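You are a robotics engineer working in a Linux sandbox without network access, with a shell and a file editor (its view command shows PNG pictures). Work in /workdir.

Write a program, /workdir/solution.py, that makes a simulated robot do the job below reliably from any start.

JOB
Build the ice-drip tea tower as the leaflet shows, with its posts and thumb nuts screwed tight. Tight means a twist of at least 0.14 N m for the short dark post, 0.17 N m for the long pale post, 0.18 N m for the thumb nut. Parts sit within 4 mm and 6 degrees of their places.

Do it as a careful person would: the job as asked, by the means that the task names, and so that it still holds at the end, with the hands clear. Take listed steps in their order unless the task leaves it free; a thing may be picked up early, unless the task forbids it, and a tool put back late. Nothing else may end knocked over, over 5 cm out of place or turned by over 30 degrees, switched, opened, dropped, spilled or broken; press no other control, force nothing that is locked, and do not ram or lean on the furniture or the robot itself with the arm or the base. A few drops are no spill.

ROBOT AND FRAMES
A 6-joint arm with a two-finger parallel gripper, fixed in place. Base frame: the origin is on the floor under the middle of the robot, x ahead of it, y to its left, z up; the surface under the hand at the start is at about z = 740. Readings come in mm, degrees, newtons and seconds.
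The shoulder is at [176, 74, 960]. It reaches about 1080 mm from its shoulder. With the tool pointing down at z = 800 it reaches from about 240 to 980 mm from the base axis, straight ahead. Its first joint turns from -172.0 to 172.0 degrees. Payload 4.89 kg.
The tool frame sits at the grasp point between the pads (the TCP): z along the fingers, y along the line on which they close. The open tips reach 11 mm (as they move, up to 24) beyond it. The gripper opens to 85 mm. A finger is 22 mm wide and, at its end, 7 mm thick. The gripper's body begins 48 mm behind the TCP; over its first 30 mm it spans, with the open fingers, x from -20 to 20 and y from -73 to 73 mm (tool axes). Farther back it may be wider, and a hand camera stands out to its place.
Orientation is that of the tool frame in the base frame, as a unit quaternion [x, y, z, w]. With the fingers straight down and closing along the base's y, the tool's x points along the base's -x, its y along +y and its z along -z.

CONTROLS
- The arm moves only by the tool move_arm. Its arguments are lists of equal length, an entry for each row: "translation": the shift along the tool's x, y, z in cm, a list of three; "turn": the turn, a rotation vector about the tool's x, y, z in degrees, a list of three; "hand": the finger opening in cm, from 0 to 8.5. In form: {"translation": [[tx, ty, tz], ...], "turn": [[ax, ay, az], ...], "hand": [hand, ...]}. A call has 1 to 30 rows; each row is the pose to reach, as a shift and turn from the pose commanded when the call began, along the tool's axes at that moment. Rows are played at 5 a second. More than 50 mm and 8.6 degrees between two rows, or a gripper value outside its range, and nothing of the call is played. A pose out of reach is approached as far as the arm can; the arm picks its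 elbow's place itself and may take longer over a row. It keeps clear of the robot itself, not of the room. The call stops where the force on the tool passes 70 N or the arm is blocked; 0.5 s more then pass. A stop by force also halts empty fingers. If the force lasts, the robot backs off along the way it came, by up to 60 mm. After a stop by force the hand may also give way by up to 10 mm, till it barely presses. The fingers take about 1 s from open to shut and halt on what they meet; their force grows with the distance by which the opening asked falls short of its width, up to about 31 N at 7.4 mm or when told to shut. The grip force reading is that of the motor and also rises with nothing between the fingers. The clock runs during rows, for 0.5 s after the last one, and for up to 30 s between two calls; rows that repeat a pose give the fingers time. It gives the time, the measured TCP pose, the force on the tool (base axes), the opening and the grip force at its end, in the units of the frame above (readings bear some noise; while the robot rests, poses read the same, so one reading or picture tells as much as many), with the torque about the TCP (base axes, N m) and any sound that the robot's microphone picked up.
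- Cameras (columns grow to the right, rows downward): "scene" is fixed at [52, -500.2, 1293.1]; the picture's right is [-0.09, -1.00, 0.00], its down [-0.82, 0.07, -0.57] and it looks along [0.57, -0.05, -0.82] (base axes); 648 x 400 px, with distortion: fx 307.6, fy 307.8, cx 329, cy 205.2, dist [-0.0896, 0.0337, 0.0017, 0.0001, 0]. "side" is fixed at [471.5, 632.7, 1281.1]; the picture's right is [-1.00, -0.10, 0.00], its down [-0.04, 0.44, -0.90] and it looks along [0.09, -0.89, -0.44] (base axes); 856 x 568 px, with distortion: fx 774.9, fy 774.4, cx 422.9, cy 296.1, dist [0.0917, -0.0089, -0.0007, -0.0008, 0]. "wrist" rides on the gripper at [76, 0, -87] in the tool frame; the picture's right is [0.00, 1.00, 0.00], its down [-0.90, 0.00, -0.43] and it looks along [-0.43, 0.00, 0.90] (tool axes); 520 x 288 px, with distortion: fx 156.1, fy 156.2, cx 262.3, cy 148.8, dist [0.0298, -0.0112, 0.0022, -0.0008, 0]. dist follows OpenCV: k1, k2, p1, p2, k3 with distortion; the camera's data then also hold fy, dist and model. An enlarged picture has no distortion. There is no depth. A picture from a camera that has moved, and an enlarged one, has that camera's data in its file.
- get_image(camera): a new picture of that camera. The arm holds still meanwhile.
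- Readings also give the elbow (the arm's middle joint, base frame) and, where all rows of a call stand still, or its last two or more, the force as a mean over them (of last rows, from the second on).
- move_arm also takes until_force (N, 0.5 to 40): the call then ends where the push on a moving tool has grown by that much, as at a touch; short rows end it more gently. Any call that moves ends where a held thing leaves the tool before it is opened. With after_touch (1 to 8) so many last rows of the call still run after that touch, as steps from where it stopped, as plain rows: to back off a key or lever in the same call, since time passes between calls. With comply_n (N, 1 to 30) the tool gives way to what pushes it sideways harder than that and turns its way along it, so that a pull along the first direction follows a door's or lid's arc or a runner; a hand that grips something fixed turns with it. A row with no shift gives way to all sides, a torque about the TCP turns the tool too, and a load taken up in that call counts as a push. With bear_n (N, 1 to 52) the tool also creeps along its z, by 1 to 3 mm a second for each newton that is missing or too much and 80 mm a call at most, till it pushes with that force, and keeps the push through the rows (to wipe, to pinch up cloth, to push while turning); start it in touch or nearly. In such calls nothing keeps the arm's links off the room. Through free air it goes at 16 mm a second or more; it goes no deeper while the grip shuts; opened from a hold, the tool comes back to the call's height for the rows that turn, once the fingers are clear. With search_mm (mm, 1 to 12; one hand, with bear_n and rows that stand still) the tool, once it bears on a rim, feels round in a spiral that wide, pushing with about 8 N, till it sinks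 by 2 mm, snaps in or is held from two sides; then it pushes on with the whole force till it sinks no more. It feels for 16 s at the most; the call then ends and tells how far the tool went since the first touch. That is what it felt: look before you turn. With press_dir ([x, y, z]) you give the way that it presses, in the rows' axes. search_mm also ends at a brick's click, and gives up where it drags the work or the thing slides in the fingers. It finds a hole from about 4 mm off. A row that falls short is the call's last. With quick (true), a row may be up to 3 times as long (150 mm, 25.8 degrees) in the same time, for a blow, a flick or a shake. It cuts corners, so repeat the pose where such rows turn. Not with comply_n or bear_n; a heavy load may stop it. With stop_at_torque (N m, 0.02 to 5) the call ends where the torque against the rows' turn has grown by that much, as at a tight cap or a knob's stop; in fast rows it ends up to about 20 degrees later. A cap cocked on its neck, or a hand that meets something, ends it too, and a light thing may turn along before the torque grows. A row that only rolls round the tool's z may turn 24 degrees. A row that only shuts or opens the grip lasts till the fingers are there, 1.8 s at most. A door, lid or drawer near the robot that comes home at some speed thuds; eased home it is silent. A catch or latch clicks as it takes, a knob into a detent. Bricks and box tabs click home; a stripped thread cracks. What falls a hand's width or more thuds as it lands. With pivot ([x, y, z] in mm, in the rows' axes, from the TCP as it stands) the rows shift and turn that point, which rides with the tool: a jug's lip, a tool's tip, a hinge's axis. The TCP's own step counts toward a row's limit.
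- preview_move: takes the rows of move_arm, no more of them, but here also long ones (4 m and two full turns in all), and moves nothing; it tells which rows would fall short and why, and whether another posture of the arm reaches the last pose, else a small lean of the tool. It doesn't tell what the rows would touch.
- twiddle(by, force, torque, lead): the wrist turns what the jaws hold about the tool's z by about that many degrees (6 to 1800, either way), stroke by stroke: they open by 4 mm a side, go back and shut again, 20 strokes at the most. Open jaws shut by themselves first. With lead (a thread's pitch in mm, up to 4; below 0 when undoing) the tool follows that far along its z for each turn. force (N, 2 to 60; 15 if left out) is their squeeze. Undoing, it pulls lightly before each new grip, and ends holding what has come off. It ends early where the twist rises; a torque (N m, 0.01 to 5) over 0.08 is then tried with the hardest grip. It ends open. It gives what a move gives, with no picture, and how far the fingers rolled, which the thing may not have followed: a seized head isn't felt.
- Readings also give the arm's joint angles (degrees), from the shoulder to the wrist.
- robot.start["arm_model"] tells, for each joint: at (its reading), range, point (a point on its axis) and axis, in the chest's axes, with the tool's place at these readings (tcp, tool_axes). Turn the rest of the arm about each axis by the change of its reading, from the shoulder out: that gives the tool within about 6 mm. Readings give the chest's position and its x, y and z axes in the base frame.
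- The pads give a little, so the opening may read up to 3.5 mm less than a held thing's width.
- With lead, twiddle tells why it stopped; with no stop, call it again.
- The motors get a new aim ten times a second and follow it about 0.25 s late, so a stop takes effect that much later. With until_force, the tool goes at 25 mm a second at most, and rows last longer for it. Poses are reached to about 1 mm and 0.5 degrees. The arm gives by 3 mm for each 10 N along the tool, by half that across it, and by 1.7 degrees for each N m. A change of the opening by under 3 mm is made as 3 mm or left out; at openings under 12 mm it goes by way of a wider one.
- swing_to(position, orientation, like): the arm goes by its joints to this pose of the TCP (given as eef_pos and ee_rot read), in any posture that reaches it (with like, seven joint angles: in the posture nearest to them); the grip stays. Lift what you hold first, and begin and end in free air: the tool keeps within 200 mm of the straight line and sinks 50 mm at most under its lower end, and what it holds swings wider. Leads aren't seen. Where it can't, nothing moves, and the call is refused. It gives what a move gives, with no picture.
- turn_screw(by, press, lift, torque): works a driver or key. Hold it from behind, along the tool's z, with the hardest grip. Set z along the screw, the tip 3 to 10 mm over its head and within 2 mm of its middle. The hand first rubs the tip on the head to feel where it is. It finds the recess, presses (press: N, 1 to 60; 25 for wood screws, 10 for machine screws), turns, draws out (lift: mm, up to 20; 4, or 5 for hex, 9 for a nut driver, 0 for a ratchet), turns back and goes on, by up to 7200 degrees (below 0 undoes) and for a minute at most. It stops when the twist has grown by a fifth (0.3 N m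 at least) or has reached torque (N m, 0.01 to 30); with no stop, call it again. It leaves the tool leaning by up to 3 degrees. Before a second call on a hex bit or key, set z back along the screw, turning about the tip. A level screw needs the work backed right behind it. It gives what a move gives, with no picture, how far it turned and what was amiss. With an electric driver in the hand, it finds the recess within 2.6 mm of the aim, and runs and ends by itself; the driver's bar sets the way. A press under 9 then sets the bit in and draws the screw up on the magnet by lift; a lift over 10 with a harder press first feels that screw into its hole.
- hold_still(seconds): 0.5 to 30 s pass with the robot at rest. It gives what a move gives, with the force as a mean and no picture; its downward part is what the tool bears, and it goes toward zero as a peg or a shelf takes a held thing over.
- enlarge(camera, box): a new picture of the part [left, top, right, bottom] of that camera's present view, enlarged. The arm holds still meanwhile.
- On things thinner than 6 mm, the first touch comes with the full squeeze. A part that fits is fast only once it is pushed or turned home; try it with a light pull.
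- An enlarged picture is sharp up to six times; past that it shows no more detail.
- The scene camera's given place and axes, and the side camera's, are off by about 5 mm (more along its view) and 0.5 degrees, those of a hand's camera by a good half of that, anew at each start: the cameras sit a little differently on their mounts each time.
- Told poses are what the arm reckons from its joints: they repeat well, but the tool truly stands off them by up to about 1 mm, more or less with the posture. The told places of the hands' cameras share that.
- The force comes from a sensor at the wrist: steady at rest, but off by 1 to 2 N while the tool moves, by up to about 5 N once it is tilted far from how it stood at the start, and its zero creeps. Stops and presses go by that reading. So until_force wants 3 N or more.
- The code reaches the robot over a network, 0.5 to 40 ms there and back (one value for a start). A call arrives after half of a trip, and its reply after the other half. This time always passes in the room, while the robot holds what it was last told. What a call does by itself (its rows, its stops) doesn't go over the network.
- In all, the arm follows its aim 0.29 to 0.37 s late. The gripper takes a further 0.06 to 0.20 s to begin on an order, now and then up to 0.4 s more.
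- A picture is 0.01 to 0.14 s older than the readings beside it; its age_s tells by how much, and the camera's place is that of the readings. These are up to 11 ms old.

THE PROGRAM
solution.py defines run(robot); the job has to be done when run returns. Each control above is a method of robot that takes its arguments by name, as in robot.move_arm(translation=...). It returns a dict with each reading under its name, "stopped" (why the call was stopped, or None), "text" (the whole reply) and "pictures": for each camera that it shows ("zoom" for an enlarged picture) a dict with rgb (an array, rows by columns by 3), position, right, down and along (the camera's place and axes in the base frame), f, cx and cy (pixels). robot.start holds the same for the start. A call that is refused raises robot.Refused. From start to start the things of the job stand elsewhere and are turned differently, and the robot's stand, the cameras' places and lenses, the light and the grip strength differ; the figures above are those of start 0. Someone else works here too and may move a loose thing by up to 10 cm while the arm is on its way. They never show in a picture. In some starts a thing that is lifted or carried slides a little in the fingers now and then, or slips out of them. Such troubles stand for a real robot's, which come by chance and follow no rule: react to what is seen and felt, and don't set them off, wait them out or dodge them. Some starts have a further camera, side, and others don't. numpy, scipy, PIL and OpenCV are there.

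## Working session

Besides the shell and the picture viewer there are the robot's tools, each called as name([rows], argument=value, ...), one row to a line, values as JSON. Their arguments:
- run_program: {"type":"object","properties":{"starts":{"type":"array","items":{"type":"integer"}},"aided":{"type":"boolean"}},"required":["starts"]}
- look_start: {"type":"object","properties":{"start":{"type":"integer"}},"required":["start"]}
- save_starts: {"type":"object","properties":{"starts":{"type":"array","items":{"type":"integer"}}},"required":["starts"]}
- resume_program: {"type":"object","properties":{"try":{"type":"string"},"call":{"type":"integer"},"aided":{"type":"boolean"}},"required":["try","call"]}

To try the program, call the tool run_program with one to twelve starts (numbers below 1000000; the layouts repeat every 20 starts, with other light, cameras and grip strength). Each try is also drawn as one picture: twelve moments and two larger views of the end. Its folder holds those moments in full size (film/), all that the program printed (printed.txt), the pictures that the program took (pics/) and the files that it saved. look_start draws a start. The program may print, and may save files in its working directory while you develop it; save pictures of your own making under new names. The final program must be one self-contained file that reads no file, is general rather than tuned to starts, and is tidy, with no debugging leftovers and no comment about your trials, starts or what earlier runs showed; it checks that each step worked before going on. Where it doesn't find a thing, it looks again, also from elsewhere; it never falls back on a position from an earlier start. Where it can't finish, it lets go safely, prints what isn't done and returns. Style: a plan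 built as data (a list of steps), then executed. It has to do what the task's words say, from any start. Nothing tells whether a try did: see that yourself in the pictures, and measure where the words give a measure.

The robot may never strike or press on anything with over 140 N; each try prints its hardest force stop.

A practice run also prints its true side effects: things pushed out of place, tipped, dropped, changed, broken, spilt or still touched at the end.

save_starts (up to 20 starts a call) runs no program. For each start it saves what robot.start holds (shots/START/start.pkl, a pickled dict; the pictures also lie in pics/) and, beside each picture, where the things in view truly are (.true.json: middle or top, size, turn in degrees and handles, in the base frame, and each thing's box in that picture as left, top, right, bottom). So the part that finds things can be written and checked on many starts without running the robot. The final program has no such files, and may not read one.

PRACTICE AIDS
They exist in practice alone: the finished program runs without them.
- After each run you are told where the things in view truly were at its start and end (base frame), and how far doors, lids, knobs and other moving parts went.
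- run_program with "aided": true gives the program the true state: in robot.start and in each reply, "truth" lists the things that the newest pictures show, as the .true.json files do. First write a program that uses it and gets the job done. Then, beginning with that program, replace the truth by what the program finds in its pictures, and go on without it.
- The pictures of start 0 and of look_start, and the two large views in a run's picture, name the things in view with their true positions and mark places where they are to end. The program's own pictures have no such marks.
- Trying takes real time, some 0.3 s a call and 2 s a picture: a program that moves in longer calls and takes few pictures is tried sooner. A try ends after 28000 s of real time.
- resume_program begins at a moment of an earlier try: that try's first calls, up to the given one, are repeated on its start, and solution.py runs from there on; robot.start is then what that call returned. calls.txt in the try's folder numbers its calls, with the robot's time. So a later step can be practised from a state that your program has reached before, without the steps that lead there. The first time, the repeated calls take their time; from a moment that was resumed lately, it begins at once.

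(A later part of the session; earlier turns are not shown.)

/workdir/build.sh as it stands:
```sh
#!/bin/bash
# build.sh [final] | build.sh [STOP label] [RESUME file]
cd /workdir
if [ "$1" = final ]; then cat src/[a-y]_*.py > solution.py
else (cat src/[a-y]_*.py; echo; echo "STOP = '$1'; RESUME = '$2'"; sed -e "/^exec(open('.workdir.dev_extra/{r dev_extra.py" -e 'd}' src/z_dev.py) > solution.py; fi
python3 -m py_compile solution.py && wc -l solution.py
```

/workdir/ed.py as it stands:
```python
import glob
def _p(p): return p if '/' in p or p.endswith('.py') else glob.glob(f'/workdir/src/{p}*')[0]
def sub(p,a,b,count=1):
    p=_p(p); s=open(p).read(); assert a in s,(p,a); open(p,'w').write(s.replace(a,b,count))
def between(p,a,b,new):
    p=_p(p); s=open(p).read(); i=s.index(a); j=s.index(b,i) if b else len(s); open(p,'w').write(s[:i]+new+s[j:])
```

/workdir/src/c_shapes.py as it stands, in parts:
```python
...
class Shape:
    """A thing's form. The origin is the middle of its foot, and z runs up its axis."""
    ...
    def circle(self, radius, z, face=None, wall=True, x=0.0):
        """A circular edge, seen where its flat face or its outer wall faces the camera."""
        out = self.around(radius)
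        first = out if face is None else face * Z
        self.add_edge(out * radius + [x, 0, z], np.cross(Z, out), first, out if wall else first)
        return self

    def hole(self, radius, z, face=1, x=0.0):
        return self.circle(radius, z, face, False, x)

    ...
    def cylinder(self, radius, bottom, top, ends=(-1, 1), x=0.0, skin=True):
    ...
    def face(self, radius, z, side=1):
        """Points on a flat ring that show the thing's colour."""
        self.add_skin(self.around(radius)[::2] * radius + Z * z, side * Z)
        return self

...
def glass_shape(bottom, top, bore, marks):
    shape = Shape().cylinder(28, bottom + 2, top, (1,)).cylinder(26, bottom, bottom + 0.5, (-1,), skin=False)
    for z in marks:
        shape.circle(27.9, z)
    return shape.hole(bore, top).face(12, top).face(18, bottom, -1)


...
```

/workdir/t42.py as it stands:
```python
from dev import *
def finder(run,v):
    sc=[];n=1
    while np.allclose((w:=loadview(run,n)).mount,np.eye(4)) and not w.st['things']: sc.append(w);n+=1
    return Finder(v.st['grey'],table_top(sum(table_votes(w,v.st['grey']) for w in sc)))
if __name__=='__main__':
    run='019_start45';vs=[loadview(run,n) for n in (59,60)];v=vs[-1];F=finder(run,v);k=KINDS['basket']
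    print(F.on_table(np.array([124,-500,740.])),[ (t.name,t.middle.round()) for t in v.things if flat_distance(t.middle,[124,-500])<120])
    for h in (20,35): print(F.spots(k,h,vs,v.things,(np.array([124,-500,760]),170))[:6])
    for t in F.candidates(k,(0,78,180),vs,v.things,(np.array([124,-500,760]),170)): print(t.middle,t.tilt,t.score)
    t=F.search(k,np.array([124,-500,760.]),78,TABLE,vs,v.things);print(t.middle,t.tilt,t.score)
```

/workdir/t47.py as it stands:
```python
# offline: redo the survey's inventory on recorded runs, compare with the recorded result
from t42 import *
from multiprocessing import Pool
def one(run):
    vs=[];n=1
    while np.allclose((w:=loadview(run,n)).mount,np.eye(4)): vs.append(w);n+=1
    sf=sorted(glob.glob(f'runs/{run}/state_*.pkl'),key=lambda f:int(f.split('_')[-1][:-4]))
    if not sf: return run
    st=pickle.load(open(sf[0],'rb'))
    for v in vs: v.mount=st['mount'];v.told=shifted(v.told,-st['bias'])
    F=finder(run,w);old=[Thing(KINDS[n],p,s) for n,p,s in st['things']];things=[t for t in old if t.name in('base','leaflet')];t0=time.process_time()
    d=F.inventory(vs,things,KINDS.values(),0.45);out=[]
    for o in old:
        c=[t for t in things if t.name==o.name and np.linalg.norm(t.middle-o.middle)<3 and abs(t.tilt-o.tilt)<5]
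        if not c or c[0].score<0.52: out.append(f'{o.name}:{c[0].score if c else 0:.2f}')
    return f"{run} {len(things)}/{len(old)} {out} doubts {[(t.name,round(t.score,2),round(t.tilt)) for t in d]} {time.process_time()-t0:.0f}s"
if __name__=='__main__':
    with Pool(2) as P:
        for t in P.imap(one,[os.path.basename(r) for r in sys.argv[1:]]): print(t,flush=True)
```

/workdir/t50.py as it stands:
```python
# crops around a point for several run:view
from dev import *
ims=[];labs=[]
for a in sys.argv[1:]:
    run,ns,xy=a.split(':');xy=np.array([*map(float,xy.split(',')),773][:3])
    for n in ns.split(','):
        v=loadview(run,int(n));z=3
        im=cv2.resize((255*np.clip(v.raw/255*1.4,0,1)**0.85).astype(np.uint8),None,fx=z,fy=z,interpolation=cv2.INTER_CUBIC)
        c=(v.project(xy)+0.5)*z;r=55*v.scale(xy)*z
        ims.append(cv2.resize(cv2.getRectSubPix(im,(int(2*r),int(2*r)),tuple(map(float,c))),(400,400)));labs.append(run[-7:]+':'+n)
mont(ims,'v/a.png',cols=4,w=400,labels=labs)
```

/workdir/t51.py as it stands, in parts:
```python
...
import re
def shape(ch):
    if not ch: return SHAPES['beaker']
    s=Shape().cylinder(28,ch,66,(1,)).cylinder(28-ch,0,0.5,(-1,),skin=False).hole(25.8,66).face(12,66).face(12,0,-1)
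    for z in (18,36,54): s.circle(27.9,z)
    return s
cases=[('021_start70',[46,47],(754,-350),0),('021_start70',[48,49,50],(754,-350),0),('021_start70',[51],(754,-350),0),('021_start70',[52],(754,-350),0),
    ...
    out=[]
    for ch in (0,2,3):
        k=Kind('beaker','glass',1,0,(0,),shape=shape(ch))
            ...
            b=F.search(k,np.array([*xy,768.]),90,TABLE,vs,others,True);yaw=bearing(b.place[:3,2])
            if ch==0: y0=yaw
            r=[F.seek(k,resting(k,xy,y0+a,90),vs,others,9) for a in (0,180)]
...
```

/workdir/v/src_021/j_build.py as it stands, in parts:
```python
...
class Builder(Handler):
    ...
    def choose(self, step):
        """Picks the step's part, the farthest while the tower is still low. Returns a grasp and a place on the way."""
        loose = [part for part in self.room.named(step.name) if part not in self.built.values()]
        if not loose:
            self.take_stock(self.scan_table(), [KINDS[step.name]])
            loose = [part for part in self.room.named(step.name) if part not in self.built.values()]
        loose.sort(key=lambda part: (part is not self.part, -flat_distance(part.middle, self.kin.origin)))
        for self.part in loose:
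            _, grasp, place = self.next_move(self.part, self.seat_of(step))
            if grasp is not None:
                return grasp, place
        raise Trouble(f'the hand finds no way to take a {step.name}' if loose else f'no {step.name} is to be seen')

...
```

```bash
cd /workdir && python3 - <<'E'
from ed import *
sub('c_shapes',"Shape().cylinder(28, bottom + 2, top, (1,))","Shape().cylinder(28, bottom + 2, top)")
s=open('t51.py').read()
i=s.index('def shape');j=s.index('cases=')
s=s[:i]+'''def shape(ch):
    s=Shape().cylinder(28,ch,66).cylinder(28-ch,0,0.5,(-1,),skin=False).hole(25.8,66).face(12,66).face(18,0,-1)
    for z in (18,36,54): s.circle(27.9,z)
    return s
'''+s[j:]
s=s.replace('for ch in (0,2,3)','for ch in (1.5,2,2.5)').replace('if ch==0: y0','if ch==1.5: y0')
open('t51.py','w').write(s)
E
python3 t51.py; time python3 t47.py runs/021_start7[06] runs/021_start6[15] 2>&1 | tail -30
```

```text
021_start70 [46, 47] 0 0.52 0.57 | 0.51 0.56 | 0.51 0.53
021_start70 [48, 49, 50] 0 0.32 0.39 | 0.32 0.34 | 0.32 0.30
021_start70 [51] 0 0.65 0.45 | 0.65 0.45 | 0.65 0.47
021_start70 [52] 0 0.67 0.45 | 0.68 0.46 | 0.67 0.46
021_start70 [55, 56] 90 0.46 0.33 y-85 | 0.45 0.31 y-85 | 0.45 0.30 y-85
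021_start70 [57, 58, 59] 90 0.53 0.41 y-84 | 0.53 0.41 y-84 | 0.53 0.41 y-84
021_start70 [60] 90 0.64 0.46 y-84 | 0.63 0.45 y-84 | 0.62 0.46 y-84
021_start70 [61] 90 0.68 0.58 y-84 | 0.68 0.47 y-84 | 0.67 0.48 y-84
019_start60 [67, 68] 90 0.46 0.42 y113 | 0.48 0.42 y113 | 0.47 0.43 y113
019_start60 [69] 90 0.59 0.35 y116 | 0.65 0.36 y116 | 0.63 0.37 y116
019_start60 [70] 90 0.63 0.41 y116 | 0.67 0.39 y116 | 0.61 0.39 y116
019_start60 [72, 73] 180 0.53 0.54 | 0.56 0.54 | 0.56 0.54
019_start60 [74] 180 0.61 0.48 | 0.61 0.48 | 0.59 0.48
019_start60 [75] 180 0.63 0.47 | 0.63 0.48 | 0.58 0.48
021_start61 [47] 0 0.63 0.58 | 0.64 0.60 | 0.64 0.59
021_start63 [46] 0 0.70 0.65 | 0.70 0.67 | 0.70 0.66
021_start65 [59] 0 0.58 0.52 | 0.58 0.55 | 0.58 0.54
021_start70 [44] 0 0.62 0.58 | 0.62 0.57 | 0.62 0.56
021_start76 [47] 0 0.61 0.58 | 0.62 0.59 | 0.62 0.60
021_start77 [53] 0 0.61 0.56 | 0.62 0.58 | 0.62 0.58
021_start78 [42] 0 0.64 0.60 | 0.65 0.62 | 0.65 0.61
021_start79 [45] 0 0.60 0.59 | 0.61 0.60 | 0.62 0.60
021_start70 20/20 ['beaker:0.52', 'ice funnel:0.47'] doubts [] 21s
021_start76 19/20 ['beaker:0.50', 'ice funnel:0.00'] doubts [('ice funnel', 0.38, 90), ('ice funnel', 0.19, 51), ('ice funnel', 0.16, 180)] 13s
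021_start61 20/20 ['beaker:0.50', 'ice funnel:0.46'] doubts [] 11s
021_start65 19/20 ['ice funnel:0.00'] doubts [('ice funnel', 0.4, 0), ('ice funnel', 0.24, 180), ('ice funnel', 0.21, 51)] 10s
real	0m43.972s
user	0m58.819s
sys	0m0.858s
```

```bash
cd /workdir && python3 - <<'E'
from ed import *
sub('j_build',"no way to take a {step.name}","no way to take the {step.name}")
E
touch inject.on && ./build.sh
```

```text
2107 solution.py
```

run_program(starts=[80,82,84,86,87,88,89,91], aided=true)

```text
start 80: the program ran to its end; ended at 1743 s after 716 calls; force stops 0; side effects: none; picture: runs/022_start80/film.png
truly, at the start (base frame, mm): tower base middle [480.0, -374.0, 757.0], turned 63.0 degrees; glass beaker middle [231.0, -487.0, 773.0], turned -45.0 degrees; tower shelf middle [694.0, -218.0, 757.0], turned -148.0 degrees; seat ring middle [484.0, -181.0, 749.0], turned -31.0 degrees; tower shelf middle [742.0, -295.0, 757.0], turned -148.0 degrees; seat ring middle [166.0, -682.0, 749.0], turned -154.0 degrees; leaf funnel middle [259.0, -655.0, 776.0], turned -16.0 degrees; leaf basket middle [647.0, -560.0, 758.0], turned -21.0 degrees; drip plate middle [124.0, -512.0, 748.0], turned 129.0 degrees; ice funnel middle [593.0, -725.0, 786.0], turned -69.0 degrees; funnel lid middle [317.0, -547.0, 748.0], turned -14.0 degrees; valve needle middle [323.0, -710.0, 796.0], turned -135.0 degrees; short dark post middle [852.0, -34.0, 752.0], turned -13.0 degrees; long pale post middle [564.0, -101.0, 797.0], turned -108.0 degrees; thumb nut middle [605.0, -177.0, 748.0], turned 138.0 degrees; short dark post middle [701.0, 18.0, 752.0], turned -177.0 degrees
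truly, at the end (base frame, mm): tower base middle [479.0, -373.0, 757.0], turned 63.0 degrees; glass beaker middle [480.0, -373.0, 791.0], turned -31.0 degrees; tower shelf middle [694.0, -218.0, 757.0], turned -148.0 degrees; seat ring middle [484.0, -181.0, 749.0], turned -31.0 degrees; tower shelf middle [479.0, -373.0, 847.0], turned 63.0 degrees; seat ring middle [479.0, -373.0, 852.0], turned -124.0 degrees; leaf funnel middle [284.0, -601.0, 764.0], turned -55.0 degrees; leaf basket middle [647.0, -560.0, 758.0], turned -21.0 degrees; drip plate middle [124.0, -512.0, 748.0], turned 129.0 degrees; ice funnel middle [593.0, -725.0, 786.0], turned -69.0 degrees; funnel lid middle [320.0, -541.0, 748.0], turned -17.0 degrees; valve needle middle [323.0, -710.0, 796.0], turned -135.0 degrees; short dark post middle [513.0, -306.0, 813.0], turned -72.0 degrees; long pale post middle [445.0, -440.0, 909.0], turned -165.0 degrees; thumb nut middle [605.0, -177.0, 748.0], turned 138.0 degrees; short dark post middle [445.0, -440.0, 813.0], turned -87.0 degrees
leaf funnel: the arm was stopped (stopped in row 4: the held thing left the tool; the commanded pose is now the measured one)
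leaf funnel: no leaf funnel is to be seen
leaf funnel: no leaf funnel is to be seen
leaf funnel: no leaf funnel is to be seen
leaf funnel: no leaf funnel is to be seen
Not done: leaf funnel, basket, drip plate, upper shelf, first nut, second nut, upper ring, ice funnel, lid, needle
built 7 t 1743.3

start 82: the program ran to its end; ended at 3094 s after 1171 calls; force stops 0; side effects: none; picture: runs/022_start82/film.png
truly, at the start (base frame, mm): tower base middle [425.0, -420.0, 757.0], turned 142.0 degrees; glass beaker middle [512.0, -686.0, 773.0], turned -17.0 degrees; tower shelf middle [667.0, -230.0, 757.0], turned -128.0 degrees; seat ring middle [529.0, -307.0, 749.0], turned 15.0 degrees; tower shelf middle [738.0, -285.0, 757.0], turned -128.0 degrees; seat ring middle [326.0, -564.0, 749.0], turned -77.0 degrees; leaf funnel middle [261.0, -462.0, 776.0], turned -161.0 degrees; leaf basket middle [243.0, -813.0, 758.0], turned 39.0 degrees; drip plate middle [204.0, -550.0, 748.0], turned 40.0 degrees; ice funnel middle [354.0, -825.0, 786.0], turned 106.0 degrees; funnel lid middle [131.0, -737.0, 748.0], turned 105.0 degrees; valve needle middle [298.0, -723.0, 796.0], turned -135.0 degrees; short dark post middle [598.0, -542.0, 752.0], turned 147.0 degrees; long pale post middle [449.0, -168.0, 797.0], turned -130.0 degrees; thumb nut middle [127.0, -516.0, 748.0], turned -1.0 degrees; short dark post middle [728.0, -460.0, 752.0], turned -160.0 degrees
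truly, at the end (base frame, mm): tower base middle [426.0, -419.0, 757.0], turned 142.0 degrees; glass beaker middle [426.0, -419.0, 791.0], turned -14.0 degrees; tower shelf middle [425.0, -419.0, 951.0], turned 142.0 degrees; seat ring middle [425.0, -419.0, 956.0], turned 173.0 degrees; tower shelf middle [426.0, -419.0, 847.0], turned 143.0 degrees; seat ring middle [426.0, -419.0, 852.0], turned -81.0 degrees; leaf funnel middle [426.0, -419.0, 871.0], turned -148.0 degrees; leaf basket middle [427.0, -420.0, 897.0], turned 18.0 degrees; drip plate middle [428.0, -420.0, 916.0], turned 63.0 degrees; ice funnel middle [425.0, -420.0, 985.0], turned 123.0 degrees; funnel lid middle [425.0, -420.0, 1032.0], turned 129.0 degrees; valve needle middle [527.0, -516.0, 791.0], turned -46.0 degrees; short dark post middle [485.0, -465.0, 813.0], turned -142.0 degrees; long pale post middle [485.0, -465.0, 909.0], turned -162.0 degrees; thumb nut middle [366.0, -373.0, 964.0], turned 6.0 degrees; short dark post middle [366.0, -373.0, 813.0], turned 88.0 degrees
first pale post: the arm was stopped (the held thing left the tool)
basket: the arm was stopped (the held thing left the tool)
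upper ring: the fingers did not close on the ring as they should
upper ring: the fingers did not close on the ring as they should
lid: the arm was stopped (the held thing left the tool)
needle: the arm was stopped (the held thing left the tool)
needle: no needle is to be seen
needle: no needle is to be seen
needle: no needle is to be seen
needle: the fingers did not close on the needle as they should
Not done: needle
built 16 t 3093.6

start 84: the program ran to its end; ended at 1576 s after 615 calls; force stops 0; side effects: none; picture: runs/022_start84/film.png
truly, at the start (base frame, mm): tower base middle [432.0, -395.0, 757.0], turned -32.0 degrees; glass beaker middle [571.0, -527.0, 773.0], turned -124.0 degrees; tower shelf middle [580.0, -243.0, 757.0], turned -134.0 degrees; seat ring middle [129.0, -575.0, 749.0], turned 32.0 degrees; tower shelf middle [645.0, -306.0, 757.0], turned -134.0 degrees; seat ring middle [212.0, -425.0, 749.0], turned -129.0 degrees; leaf funnel middle [166.0, -482.0, 776.0], turned 123.0 degrees; leaf basket middle [281.0, -471.0, 758.0], turned 154.0 degrees; drip plate middle [131.0, -411.0, 748.0], turned -154.0 degrees; ice funnel middle [429.0, -694.0, 786.0], turned -19.0 degrees; funnel lid middle [53.0, -706.0, 748.0], turned 95.0 degrees; valve needle middle [167.0, -763.0, 796.0], turned -129.0 degrees; short dark post middle [300.0, -250.0, 752.0], turned -131.0 degrees; long pale post middle [506.0, -122.0, 797.0], turned -155.0 degrees; thumb nut middle [258.0, -344.0, 748.0], turned -62.0 degrees; short dark post middle [464.0, -192.0, 752.0], turned 18.0 degrees
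truly, at the end (base frame, mm): tower base middle [432.0, -395.0, 757.0], turned -32.0 degrees; glass beaker middle [432.0, -395.0, 791.0], turned -124.0 degrees; tower shelf middle [433.0, -396.0, 951.0], turned 148.0 degrees; seat ring middle [433.0, -397.0, 852.0], turned 53.0 degrees; tower shelf middle [432.0, -396.0, 847.0], turned 148.0 degrees; seat ring middle [433.0, -396.0, 956.0], turned -106.0 degrees; leaf funnel middle [433.0, -397.0, 871.0], turned 149.0 degrees; leaf basket middle [434.0, -397.0, 897.0], turned 172.0 degrees; drip plate middle [434.0, -396.0, 916.0], turned -122.0 degrees; ice funnel middle [433.0, -396.0, 985.0], turned -4.0 degrees; funnel lid middle [433.0, -395.0, 1033.0], turned 138.0 degrees; valve needle middle [433.0, -396.0, 1008.0], turned -94.0 degrees; short dark post middle [496.0, -435.0, 813.0], turned 95.0 degrees; long pale post middle [496.0, -435.0, 909.0], turned 129.0 degrees; thumb nut middle [496.0, -435.0, 964.0], turned -65.0 degrees; short dark post middle [368.0, -356.0, 813.0], turned 35.0 degrees
first dark post: the arm was stopped (the held thing left the tool)
second dark post: the arm was stopped (the held thing left the tool)
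leaf funnel: the arm was stopped (the held thing left the tool)
drip plate: the arm was stopped (the held thing left the tool)
The tower is built, its posts and nuts screwed tight.
built 17 t 1575.7

start 86: the program ran to its end; ended at 1675 s after 633 calls; force stops 0; side effects: none; picture: runs/022_start86/film.png
truly, at the start (base frame, mm): tower base middle [596.0, -472.0, 757.0], turned -58.0 degrees; glass beaker middle [169.0, -798.0, 773.0], turned 21.0 degrees; tower shelf middle [712.0, -302.0, 757.0], turned -137.0 degrees; seat ring middle [438.0, -554.0, 749.0], turned 167.0 degrees; tower shelf middle [774.0, -368.0, 757.0], turned -137.0 degrees; seat ring middle [517.0, -595.0, 749.0], turned -131.0 degrees; leaf funnel middle [315.0, -606.0, 776.0], turned 112.0 degrees; leaf basket middle [93.0, -633.0, 758.0], turned -172.0 degrees; drip plate middle [228.0, -577.0, 748.0], turned -103.0 degrees; ice funnel middle [419.0, -899.0, 786.0], turned -82.0 degrees; funnel lid middle [582.0, -750.0, 748.0], turned 53.0 degrees; valve needle middle [308.0, -790.0, 796.0], turned -138.0 degrees; short dark post middle [495.0, -260.0, 752.0], turned -42.0 degrees; long pale post middle [550.0, -218.0, 797.0], turned -138.0 degrees; thumb nut middle [592.0, -160.0, 748.0], turned -34.0 degrees; short dark post middle [374.0, -374.0, 752.0], turned 60.0 degrees
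truly, at the end (base frame, mm): tower base middle [595.0, -471.0, 757.0], turned -58.0 degrees; glass beaker middle [596.0, -471.0, 791.0], turned 60.0 degrees; tower shelf middle [595.0, -471.0, 951.0], turned 122.0 degrees; seat ring middle [595.0, -471.0, 956.0], turned -180.0 degrees; tower shelf middle [596.0, -471.0, 847.0], turned 122.0 degrees; seat ring middle [595.0, -470.0, 852.0], turned -90.0 degrees; leaf funnel middle [595.0, -471.0, 871.0], turned 134.0 degrees; leaf basket middle [595.0, -471.0, 897.0], turned -129.0 degrees; drip plate middle [595.0, -471.0, 916.0], turned -73.0 degrees; ice funnel middle [595.0, -471.0, 985.0], turned -56.0 degrees; funnel lid middle [595.0, -471.0, 1033.0], turned 66.0 degrees; valve needle middle [595.0, -472.0, 1008.0], turned -137.0 degrees; short dark post middle [556.0, -407.0, 813.0], turned 99.0 degrees; long pale post middle [634.0, -535.0, 909.0], turned -161.0 degrees; thumb nut middle [556.0, -407.0, 964.0], turned -88.0 degrees; short dark post middle [634.0, -535.0, 813.0], turned -83.0 degrees
first dark post: the arm was stopped (the held thing left the tool)
upper shelf: the arm was stopped (the held thing left the tool)
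first nut: the arm was stopped (the held thing left the tool)
needle: the arm was stopped (the held thing left the tool)
needle: the hand finds no way to take the needle
The tower is built, its posts and nuts screwed tight.
built 17 t 1674.7

start 87: the program ran to its end; ended at 1838 s after 739 calls; force stops 0; side effects: none; picture: runs/022_start87/film.png
truly, at the start (base frame, mm): tower base middle [433.0, -360.0, 757.0], turned 158.0 degrees; glass beaker middle [286.0, -468.0, 773.0], turned -21.0 degrees; tower shelf middle [705.0, -222.0, 757.0], turned -108.0 degrees; seat ring middle [502.0, -520.0, 749.0], turned 147.0 degrees; tower shelf middle [790.0, -250.0, 757.0], turned -108.0 degrees; seat ring middle [586.0, -616.0, 749.0], turned 97.0 degrees; leaf funnel middle [672.0, -449.0, 776.0], turned -88.0 degrees; leaf basket middle [323.0, -744.0, 758.0], turned 71.0 degrees; drip plate middle [195.0, -441.0, 748.0], turned 127.0 degrees; ice funnel middle [561.0, -728.0, 786.0], turned 0.0 degrees; funnel lid middle [397.0, -866.0, 748.0], turned 172.0 degrees; valve needle middle [246.0, -644.0, 796.0], turned -141.0 degrees; short dark post middle [468.0, -167.0, 752.0], turned 134.0 degrees; long pale post middle [573.0, -302.0, 797.0], turned -152.0 degrees; thumb nut middle [545.0, -220.0, 748.0], turned 171.0 degrees; short dark post middle [823.0, -21.0, 752.0], turned 132.0 degrees
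truly, at the end (base frame, mm): tower base middle [433.0, -359.0, 757.0], turned 158.0 degrees; glass beaker middle [433.0, -358.0, 791.0], turned 6.0 degrees; tower shelf middle [433.0, -360.0, 951.0], turned -22.0 degrees; seat ring middle [433.0, -359.0, 956.0], turned 41.0 degrees; tower shelf middle [434.0, -359.0, 847.0], turned -22.0 degrees; seat ring middle [433.0, -358.0, 852.0], turned 142.0 degrees; leaf funnel middle [433.0, -358.0, 871.0], turned -89.0 degrees; leaf basket middle [434.0, -358.0, 897.0], turned 97.0 degrees; drip plate middle [435.0, -358.0, 916.0], turned 164.0 degrees; ice funnel middle [433.0, -359.0, 985.0], turned 27.0 degrees; funnel lid middle [433.0, -359.0, 1033.0], turned -156.0 degrees; valve needle middle [433.0, -359.0, 1008.0], turned -105.0 degrees; short dark post middle [502.0, -387.0, 813.0], turned -76.0 degrees; long pale post middle [363.0, -331.0, 909.0], turned 131.0 degrees; thumb nut middle [363.0, -331.0, 964.0], turned 105.0 degrees; short dark post middle [363.0, -331.0, 813.0], turned 89.0 degrees
first pale post: the arm was stopped (the held thing left the tool)
lower ring: the arm was stopped (the held thing left the tool)
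lower ring: the fingers did not close on the ring as they should
lower ring: the fingers did not close on the ring as they should
first nut: the arm was stopped (stopped in row 6: the held thing left the tool; the commanded pose is now the measured one)
second nut: the arm was stopped (stopped in row 3: the held thing left the tool; the commanded pose is now the measured one)
upper ring: the arm was stopped (the held thing left the tool)
ice funnel: the arm was stopped (stopped in row 3: the held thing left the tool; the commanded pose is now the measured one)
ice funnel: the arm was stopped (the held thing left the tool)
The tower is built, its posts and nuts screwed tight.
built 17 t 1837.7

start 88: the program ran to its end; ended at 1018 s after 505 calls; force stops 0; side effects: it shelf0 is still touched; picture: runs/022_start88/film.png
truly, at the start (base frame, mm): tower base middle [674.0, -335.0, 757.0], turned -34.0 degrees; glass beaker middle [242.0, -675.0, 773.0], turned 39.0 degrees; tower shelf middle [818.0, -161.0, 757.0], turned -140.0 degrees; seat ring middle [475.0, -320.0, 749.0], turned 109.0 degrees; tower shelf middle [875.0, -230.0, 757.0], turned -140.0 degrees; seat ring middle [434.0, -395.0, 749.0], turned 119.0 degrees; leaf funnel middle [321.0, -587.0, 776.0], turned 93.0 degrees; leaf basket middle [336.0, -368.0, 758.0], turned -33.0 degrees; drip plate middle [238.0, -357.0, 748.0], turned 83.0 degrees; ice funnel middle [637.0, -552.0, 786.0], turned -128.0 degrees; funnel lid middle [334.0, -476.0, 748.0], turned 48.0 degrees; valve needle middle [400.0, -553.0, 796.0], turned -144.0 degrees; short dark post middle [493.0, -148.0, 752.0], turned -149.0 degrees; long pale post middle [621.0, -140.0, 797.0], turned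 -109.0 degrees; thumb nut middle [650.0, -59.0, 748.0], turned -152.0 degrees; short dark post middle [809.0, 71.0, 752.0], turned -50.0 degrees
truly, at the end (base frame, mm): tower base middle [673.0, -336.0, 757.0], turned -35.0 degrees; glass beaker middle [600.0, -528.0, 768.0], turned 39.0 degrees; tower shelf middle [675.0, -335.0, 873.0], turned 145.0 degrees; seat ring middle [475.0, -320.0, 749.0], turned 109.0 degrees; tower shelf middle [673.0, -335.0, 855.0], turned 145.0 degrees; seat ring middle [434.0, -395.0, 749.0], turned 119.0 degrees; leaf funnel middle [321.0, -587.0, 776.0], turned 93.0 degrees; leaf basket middle [336.0, -368.0, 758.0], turned -33.0 degrees; drip plate middle [238.0, -357.0, 748.0], turned 83.0 degrees; ice funnel middle [671.0, -338.0, 804.0], turned 68.0 degrees; funnel lid middle [334.0, -476.0, 748.0], turned 48.0 degrees; valve needle middle [401.0, -548.0, 796.0], turned -144.0 degrees; short dark post middle [735.0, -379.0, 813.0], turned -65.0 degrees; long pale post middle [621.0, -140.0, 797.0], turned -109.0 degrees; thumb nut middle [650.0, -59.0, 748.0], turned -152.0 degrees; short dark post middle [612.0, -293.0, 813.0], turned 115.0 degrees
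beaker: the arm was stopped (the held thing left the tool)
beaker: the beaker does not go into its place
lower shelf: the shelf does not sit in its place
lower shelf: the shelf does not go into its place
lower shelf: there is no room to set the shelf down
lower shelf: there is no room to set the shelf down
lower shelf: there is no room to set the shelf down
withdrawing: there is no room to set the shelf down
Not done: lower shelf, first pale post, second pale post, lower ring, leaf funnel, basket, drip plate, upper shelf, first nut, second nut, upper ring, ice funnel, lid, needle
built 3 t 1017.8

start 89: the program ran to its end; ended at 2243 s after 892 calls; force stops 0; side effects: none; picture: runs/022_start89/film.png
truly, at the start (base frame, mm): tower base middle [629.0, -285.0, 757.0], turned 54.0 degrees; glass beaker middle [453.0, -387.0, 773.0], turned 62.0 degrees; tower shelf middle [831.0, -91.0, 757.0], turned -131.0 degrees; seat ring middle [670.0, -522.0, 749.0], turned -32.0 degrees; tower shelf middle [899.0, -150.0, 757.0], turned -131.0 degrees; seat ring middle [260.0, -343.0, 749.0], turned -173.0 degrees; leaf funnel middle [244.0, -578.0, 776.0], turned 52.0 degrees; leaf basket middle [359.0, -478.0, 758.0], turned 105.0 degrees; drip plate middle [387.0, -326.0, 748.0], turned -30.0 degrees; ice funnel middle [571.0, -656.0, 786.0], turned 116.0 degrees; funnel lid middle [378.0, -747.0, 748.0], turned 149.0 degrees; valve needle middle [367.0, -623.0, 796.0], turned -136.0 degrees; short dark post middle [630.0, 30.0, 752.0], turned -134.0 degrees; long pale post middle [588.0, -68.0, 797.0], turned -109.0 degrees; thumb nut middle [553.0, -103.0, 748.0], turned 140.0 degrees; short dark post middle [725.0, -81.0, 752.0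], turned 59.0 degrees
truly, at the end (base frame, mm): tower base middle [629.0, -284.0, 757.0], turned 54.0 degrees; glass beaker middle [630.0, -284.0, 791.0], turned -33.0 degrees; tower shelf middle [630.0, -283.0, 951.0], turned 53.0 degrees; seat ring middle [629.0, -284.0, 852.0], turned -57.0 degrees; tower shelf middle [630.0, -284.0, 847.0], turned 54.0 degrees; seat ring middle [630.0, -283.0, 956.0], turned -135.0 degrees; leaf funnel middle [629.0, -284.0, 871.0], turned 57.0 degrees; leaf basket middle [629.0, -284.0, 897.0], turned 155.0 degrees; drip plate middle [630.0, -284.0, 916.0], turned -52.0 degrees; ice funnel middle [629.0, -284.0, 985.0], turned 147.0 degrees; funnel lid middle [630.0, -284.0, 1033.0], turned 164.0 degrees; valve needle middle [884.0, -461.0, 747.0], turned 87.0 degrees; short dark post middle [585.0, -344.0, 813.0], turned -76.0 degrees; long pale post middle [585.0, -344.0, 909.0], turned 29.0 degrees; thumb nut middle [585.0, -344.0, 964.0], turned 91.0 degrees; short dark post middle [674.0, -224.0, 813.0], turned 120.0 degrees
beaker: the arm was stopped (the held thing left the tool)
second pale post: the arm was stopped (the held thing left the tool)
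basket: the arm was stopped (the held thing left the tool)
needle: the arm was stopped (the held thing left the tool)
needle: the hand finds no way to take the needle
needle: the hand finds no way to take the needle
needle: the hand finds no way to take the needle
needle: the hand finds no way to take the needle
Not done: needle
built 16 t 2242.9

start 91: the program ran to its end; ended at 1754 s after 780 calls; force stops 0; side effects: it ice on the floor; picture: runs/022_start91/film.png
truly, at the start (base frame, mm): tower base middle [662.0, -369.0, 757.0], turned 37.0 degrees; glass beaker middle [425.0, -193.0, 773.0], turned 107.0 degrees; tower shelf middle [783.0, -148.0, 757.0], turned -112.0 degrees; seat ring middle [539.0, -214.0, 749.0], turned -154.0 degrees; tower shelf middle [866.0, -183.0, 757.0], turned -112.0 degrees; seat ring middle [515.0, -297.0, 749.0], turned -44.0 degrees; leaf funnel middle [283.0, -426.0, 776.0], turned 173.0 degrees; leaf basket middle [572.0, -595.0, 758.0], turned 45.0 degrees; drip plate middle [361.0, -288.0, 748.0], turned 43.0 degrees; ice funnel middle [455.0, -413.0, 786.0], turned 140.0 degrees; funnel lid middle [319.0, -505.0, 748.0], turned -129.0 degrees; valve needle middle [358.0, -604.0, 796.0], turned -135.0 degrees; short dark post middle [921.0, -7.0, 752.0], turned -22.0 degrees; long pale post middle [643.0, -69.0, 797.0], turned -135.0 degrees; thumb nut middle [404.0, -367.0, 748.0], turned -28.0 degrees; short dark post middle [708.0, -18.0, 752.0], turned -78.0 degrees
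truly, at the end (base frame, mm): tower base middle [662.0, -369.0, 757.0], turned 37.0 degrees; glass beaker middle [661.0, -369.0, 791.0], turned -154.0 degrees; tower shelf middle [663.0, -369.0, 951.0], turned -143.0 degrees; seat ring middle [664.0, -369.0, 956.0], turned -138.0 degrees; tower shelf middle [663.0, -369.0, 847.0], turned -143.0 degrees; seat ring middle [662.0, -369.0, 852.0], turned -3.0 degrees; leaf funnel middle [663.0, -370.0, 871.0], turned -118.0 degrees; leaf basket middle [664.0, -370.0, 897.0], turned 101.0 degrees; drip plate middle [663.0, -370.0, 916.0], turned 94.0 degrees; ice funnel middle [271.0, -754.0, 28.0], turned 139.0 degrees; funnel lid middle [319.0, -505.0, 748.0], turned -129.0 degrees; valve needle middle [358.0, -604.0, 796.0], turned -135.0 degrees; short dark post middle [722.0, -324.0, 813.0], turned -3.0 degrees; long pale post middle [602.0, -415.0, 909.0], turned 87.0 degrees; thumb nut middle [602.0, -415.0, 964.0], turned -32.0 degrees; short dark post middle [602.0, -415.0, 813.0], turned 103.0 degrees
beaker: the arm was stopped (the held thing left the tool)
second pale post: the arm was stopped (the held thing left the tool)
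upper shelf: the arm was stopped (the held thing left the tool)
upper shelf: the arm was stopped (stopped in row 1: the held thing left the tool; the commanded pose is now the measured one)
ice funnel: the arm was stopped (the held thing left the tool)
ice funnel: no ice funnel is to be seen
ice funnel: no ice funnel is to be seen
ice funnel: no ice funnel is to be seen
ice funnel: no ice funnel is to be seen
Not done: ice funnel, lid, needle
built 14 t 1753.8
```

```bash
cd /workdir; ./lg.sh 022_start80 022_start88 | cut -c1-170 | head -90
```

```text
== 022_start80
first dark p: 97 c55 > find_again <dark post [860. -20. 752.5] tilt90 s0.83>
first dark p: 105 c60 locate dark post (view23,view24) (<dark post [860. -20.6 752.5] tilt90 s0.83>) TRUE d[ 0. 0.6 -0.5] tilt90
lower ring: 710 c248 confirm view80 False <ring [ 165.4 -682.8 749. ] tilt0 s0.94> moved [0. 0. 0.] 0.0
lower ring: 710 c248 < take False
lower ring: 710 c248 > find_again <ring [ 165.4 -682.8 749. ] tilt0 s0.94>
lower ring: 717 c253 locate ring (view81,view82) (<ring [ 132.3 -749.5 749. ] tilt0 s0.94>) TRUE d[0.7 0.5 0. ] tilt0
leaf funnel: 763 c285 . move 15 hand 39.0 stopped in row 4: the held thing left the tool [ 312.8 -613.4 947.3] F [-0.9 -0.1 -0.4] op 38.8 0.0
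leaf funnel: 763 c285 !! TROUBLE the arm was stopped (stopped in row 4: the held thing left the tool; the commanded pose is now the measured one)
leaf funnel: 763 c285 > recover leaf funnel
leaf funnel: 774 c292 > find_again <leaf funnel [ 312.8 -614.6 776. ] tilt0 s0.70> ()
leaf funnel: 785 c298 locate leaf funnel (view95,view96) (<leaf funnel [ 282.4 -601.6 765.9] tilt57 s0.35>,<leaf funnel [ 419.3 -521.3 765.9] tilt57 s0.32>) TRUE d[ 1.6 0
leaf funnel: 808 c305 locate closer (view97,view98,view99) (<leaf funnel [ 284.2 -601.4 765.8] tilt75 s0.23>) TRUE d[-0.2 0.4 -1.8] tilt90
leaf funnel: 827 c312 locate closer (view100,view101,view102) ()
leaf funnel: 827 c312 < look_for False cpu18.8
leaf funnel: 877 c344 locate leaf funnel (view116,view117) (<leaf funnel [ 283.5 -601. 765.9] tilt57 s0.29>) TRUE d[ 0.5 -0. -1.9] tilt90
leaf funnel: 896 c351 locate closer (view118,view119,view120) (<leaf funnel [ 285.2 -600.7 765.9] tilt71 s0.21>) TRUE d[-1.2 -0.3 -1.9] tilt90
leaf funnel: 896 c351 < look_for False cpu10.2
leaf funnel: 909 c355 locate leaf funnel (view121,view122) (<leaf funnel [ 417. -505.5 765.7] tilt69 s0.29>,<leaf funnel [ 342.8 -520. 776. ] tilt0 s0.26>)
leaf funnel: 929 c362 locate closer (view123,view124,view125) ()
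leaf funnel: 951 c369 locate closer (view126,view127,view128) ()
leaf funnel: 951 c369 < look_for False cpu19.8
leaf funnel: 966 c374 locate leaf funnel (view129,view130) (<leaf funnel [ 282.8 -601.2 765.9] tilt57 s0.32>,<leaf funnel [ 268.2 -645.9 787.4] tilt154 s0.19>) TRUE d[ 1.
leaf funnel: 985 c381 locate closer (view131,view132,view133) (<leaf funnel [ 283.9 -601.7 765.8] tilt71 s0.19>) TRUE d[ 0.1 0.7 -1.8] tilt90
leaf funnel: 1004 c388 locate closer (view134,view135,view136) ()
leaf funnel: 1004 c388 < look_for False cpu14.4
leaf funnel: 1052 c420 locate leaf funnel (view150,view151) (<leaf funnel [ 288.4 -580.8 765.6] tilt77 s0.38>) TRUE d[ -4.4 -20.2 -1.6] tilt90
leaf funnel: 1070 c427 locate closer (view152,view153,view154) (<leaf funnel [ 288.3 -598.5 766. ] tilt74 s0.27>) TRUE d[-4.3 -2.5 -2. ] tilt90
leaf funnel: 1070 c427 < look_for False cpu9.7
leaf funnel: 1084 c431 locate leaf funnel (view155,view156) (<leaf funnel [ 341.6 -520.4 776. ] tilt0 s0.27>,<leaf funnel [ 412.4 -503.1 765.9] tilt57 s0.20>)
leaf funnel: 1107 c438 locate closer (view157,view158,view159) ()
leaf funnel: 1128 c445 locate closer (view160,view161,view162) ()
leaf funnel: 1128 c445 < look_for False cpu22.2
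leaf funnel: 1144 c450 locate leaf funnel (view163,view164) (<leaf funnel [ 282.6 -601.4 765.9] tilt57 s0.31>,<leaf funnel [ 276.1 -641.9 776.7] tilt16 s0.19>) TRUE d[ 1.
leaf funnel: 1162 c457 locate closer (view165,view166,view167) (<leaf funnel [ 284. -601.6 765.8] tilt71 s0.22>) TRUE d[ 0. 0.6 -1.8] tilt90
leaf funnel: 1181 c464 locate closer (view168,view169,view170) ()
leaf funnel: 1181 c464 < look_for False cpu13.9
leaf funnel: 1181 c464 !! TROUBLE no leaf funnel is to be seen
leaf funnel: 1181 c464 > recover leaf funnel
leaf funnel: 1244 c503 locate leaf funnel (view186,view187) (<leaf funnel [ 302.4 -601.9 776.5] tilt101 s0.36>) TRUE d[-18.4 0.9 -12.5] tilt90
leaf funnel: 1262 c510 locate closer (view188,view189,view190) (<leaf funnel [ 284.6 -601.6 767.2] tilt89 s0.40>) TRUE d[-0.6 0.6 -3.2] tilt90
leaf funnel: 1262 c510 < look_for False cpu10.1
leaf funnel: 1276 c514 locate leaf funnel (view191,view192) (<leaf funnel [ 342.9 -520.6 776. ] tilt0 s0.27>,<leaf funnel [ 418.6 -507.2 765.9] tilt69 s0.26>)
leaf funnel: 1297 c521 locate closer (view193,view194,view195) ()
leaf funnel: 1317 c528 locate closer (view196,view197,view198) ()
leaf funnel: 1317 c528 < look_for False cpu18.9
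leaf funnel: 1332 c533 locate leaf funnel (view199,view200) (<leaf funnel [ 282.7 -601.2 765.9] tilt57 s0.30>,<leaf funnel [ 272.2 -643.7 778.5] tilt17 s0.21>) TRUE d[ 1.
leaf funnel: 1350 c540 locate closer (view201,view202,view203) ()
leaf funnel: 1369 c547 locate closer (view204,view205,view206) ()
leaf funnel: 1369 c547 < look_for False cpu13.9
leaf funnel: 1369 c547 !! TROUBLE no leaf funnel is to be seen
leaf funnel: 1369 c547 > recover leaf funnel
leaf funnel: 1431 c586 locate leaf funnel (view222,view223) (<leaf funnel [ 283.8 -601. 765.9] tilt57 s0.31>) TRUE d[ 0.2 -0. -1.9] tilt90
leaf funnel: 1449 c593 locate closer (view224,view225,view226) (<leaf funnel [ 285.5 -600.5 765.9] tilt72 s0.21>) TRUE d[-1.5 -0.5 -1.9] tilt90
leaf funnel: 1449 c593 < look_for False cpu7.9
leaf funnel: 1461 c597 locate leaf funnel (view227,view228) (<leaf funnel [ 342.6 -519.9 776. ] tilt0 s0.28>,<leaf funnel [ 414.3 -506.1 765.9] tilt57 s0.21>)
leaf funnel: 1481 c604 locate closer (view229,view230,view231) ()
leaf funnel: 1502 c611 locate closer (view232,view233,view234) ()
leaf funnel: 1502 c611 < look_for False cpu17.9
leaf funnel: 1516 c616 locate leaf funnel (view235,view236) (<leaf funnel [ 282.5 -601.3 765.9] tilt57 s0.31>,<leaf funnel [ 274.4 -640.7 783.5] tilt161 s0.19>) TRUE d[ 1
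leaf funnel: 1534 c623 locate closer (view237,view238,view239) (<leaf funnel [ 284.6 -601.3 765.9] tilt73 s0.23>) TRUE d[-0.6 0.3 -1.9] tilt90
leaf funnel: 1553 c630 locate closer (view240,view241,view242) ()
leaf funnel: 1553 c630 < look_for False cpu12.9
leaf funnel: 1553 c630 !! TROUBLE no leaf funnel is to be seen
leaf funnel: 1553 c630 > recover leaf funnel
leaf funnel: 1615 c669 locate leaf funnel (view258,view259) (<leaf funnel [ 302.5 -602.6 776.6] tilt102 s0.33>,<leaf funnel [ 267.8 -751.4 767.3] tilt96 s0.25>) TRUE d[-1
leaf funnel: 1633 c676 locate closer (view260,view261,view262) (<leaf funnel [ 287.8 -604.2 769.8] tilt90 s0.29>) TRUE d[-3.8 3.2 -5.8] tilt90
leaf funnel: 1653 c683 locate closer (view263,view264,view265) ()
leaf funnel: 1653 c683 < look_for False cpu13.7
leaf funnel: 1665 c687 locate leaf funnel (view266,view267) (<leaf funnel [ 415.6 -505.3 765.8] tilt67 s0.28>,<leaf funnel [ 343.2 -518.1 776. ] tilt0 s0.25>)
leaf funnel: 1684 c694 locate closer (view268,view269,view270) ()
leaf funnel: 1705 c701 locate closer (view271,view272,view273) ()
leaf funnel: 1705 c701 < look_for False cpu16.9
leaf funnel: 1720 c706 locate leaf funnel (view274,view275) (<leaf funnel [ 282.8 -601.5 765.9] tilt57 s0.31>) TRUE d[ 1.2 0.5 -1.9] tilt90
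leaf funnel: 1737 c713 locate closer (view276,view277,view278) (<leaf funnel [ 282.6 -607.1 765.8] tilt73 s0.20>) TRUE d[ 1.4 6.1 -1.8] tilt90
leaf funnel: 1737 c713 < look_for False cpu7.3
leaf funnel: 1737 c713 !! TROUBLE no leaf funnel is to be seen
== 022_start88
second dark : 203 c85 confirm view32 True <dark post [ 492.6 -148.7 752.5] tilt90 s0.26> moved [ 0.4 -0. 0. ] 0.0 TRUE d[ 0.4 0.7 -0.5] tilt90
beaker: 344 c131 !! INJECT row 11 of 18
beaker: 351 c134 !! INJECT at [ 651. -372.2 930.6] None
beaker: 351 c134 !! TROUBLE the arm was stopped (the held thing left the tool)
beaker: 351 c134 > recover beaker
beaker: 361 c141 > find_again <beaker [ 650.7 -371.9 797.1] tilt0 s0.72> ()
beaker: 372 c147 locate beaker (view47,view48) (<beaker [ 591.8 -522.3 773. ] tilt0 s0.25>) TRUE d[ 8.2 -5.7 -5. ] tilt90
beaker: 396 c154 locate closer (view49,view50,view51) ()
beaker: 396 c154 < look_for False cpu15.2
beaker: 448 c186 locate beaker (view65,view66) (<beaker [ 680.9 -653.2 768. ] tilt90 s0.56>)
beaker: 466 c192 locate closer (view67,view68,view69) (<beaker [ 680.9 -653.4 768. ] tilt90 s0.60>)
beaker: 466 c192 < choose (<grasp beaker yaw-65 lean0 skew90 open76 along-12>,T[ 227.4 -732.2 768. ])
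```

```bash
cd /workdir && python3 t50.py 022_start80:95,96,97,98:284,-601 022_start80:99,118,188,189:284,-601 022_start88:47,48,49,65:600,-560
```

```text
(no output)
```

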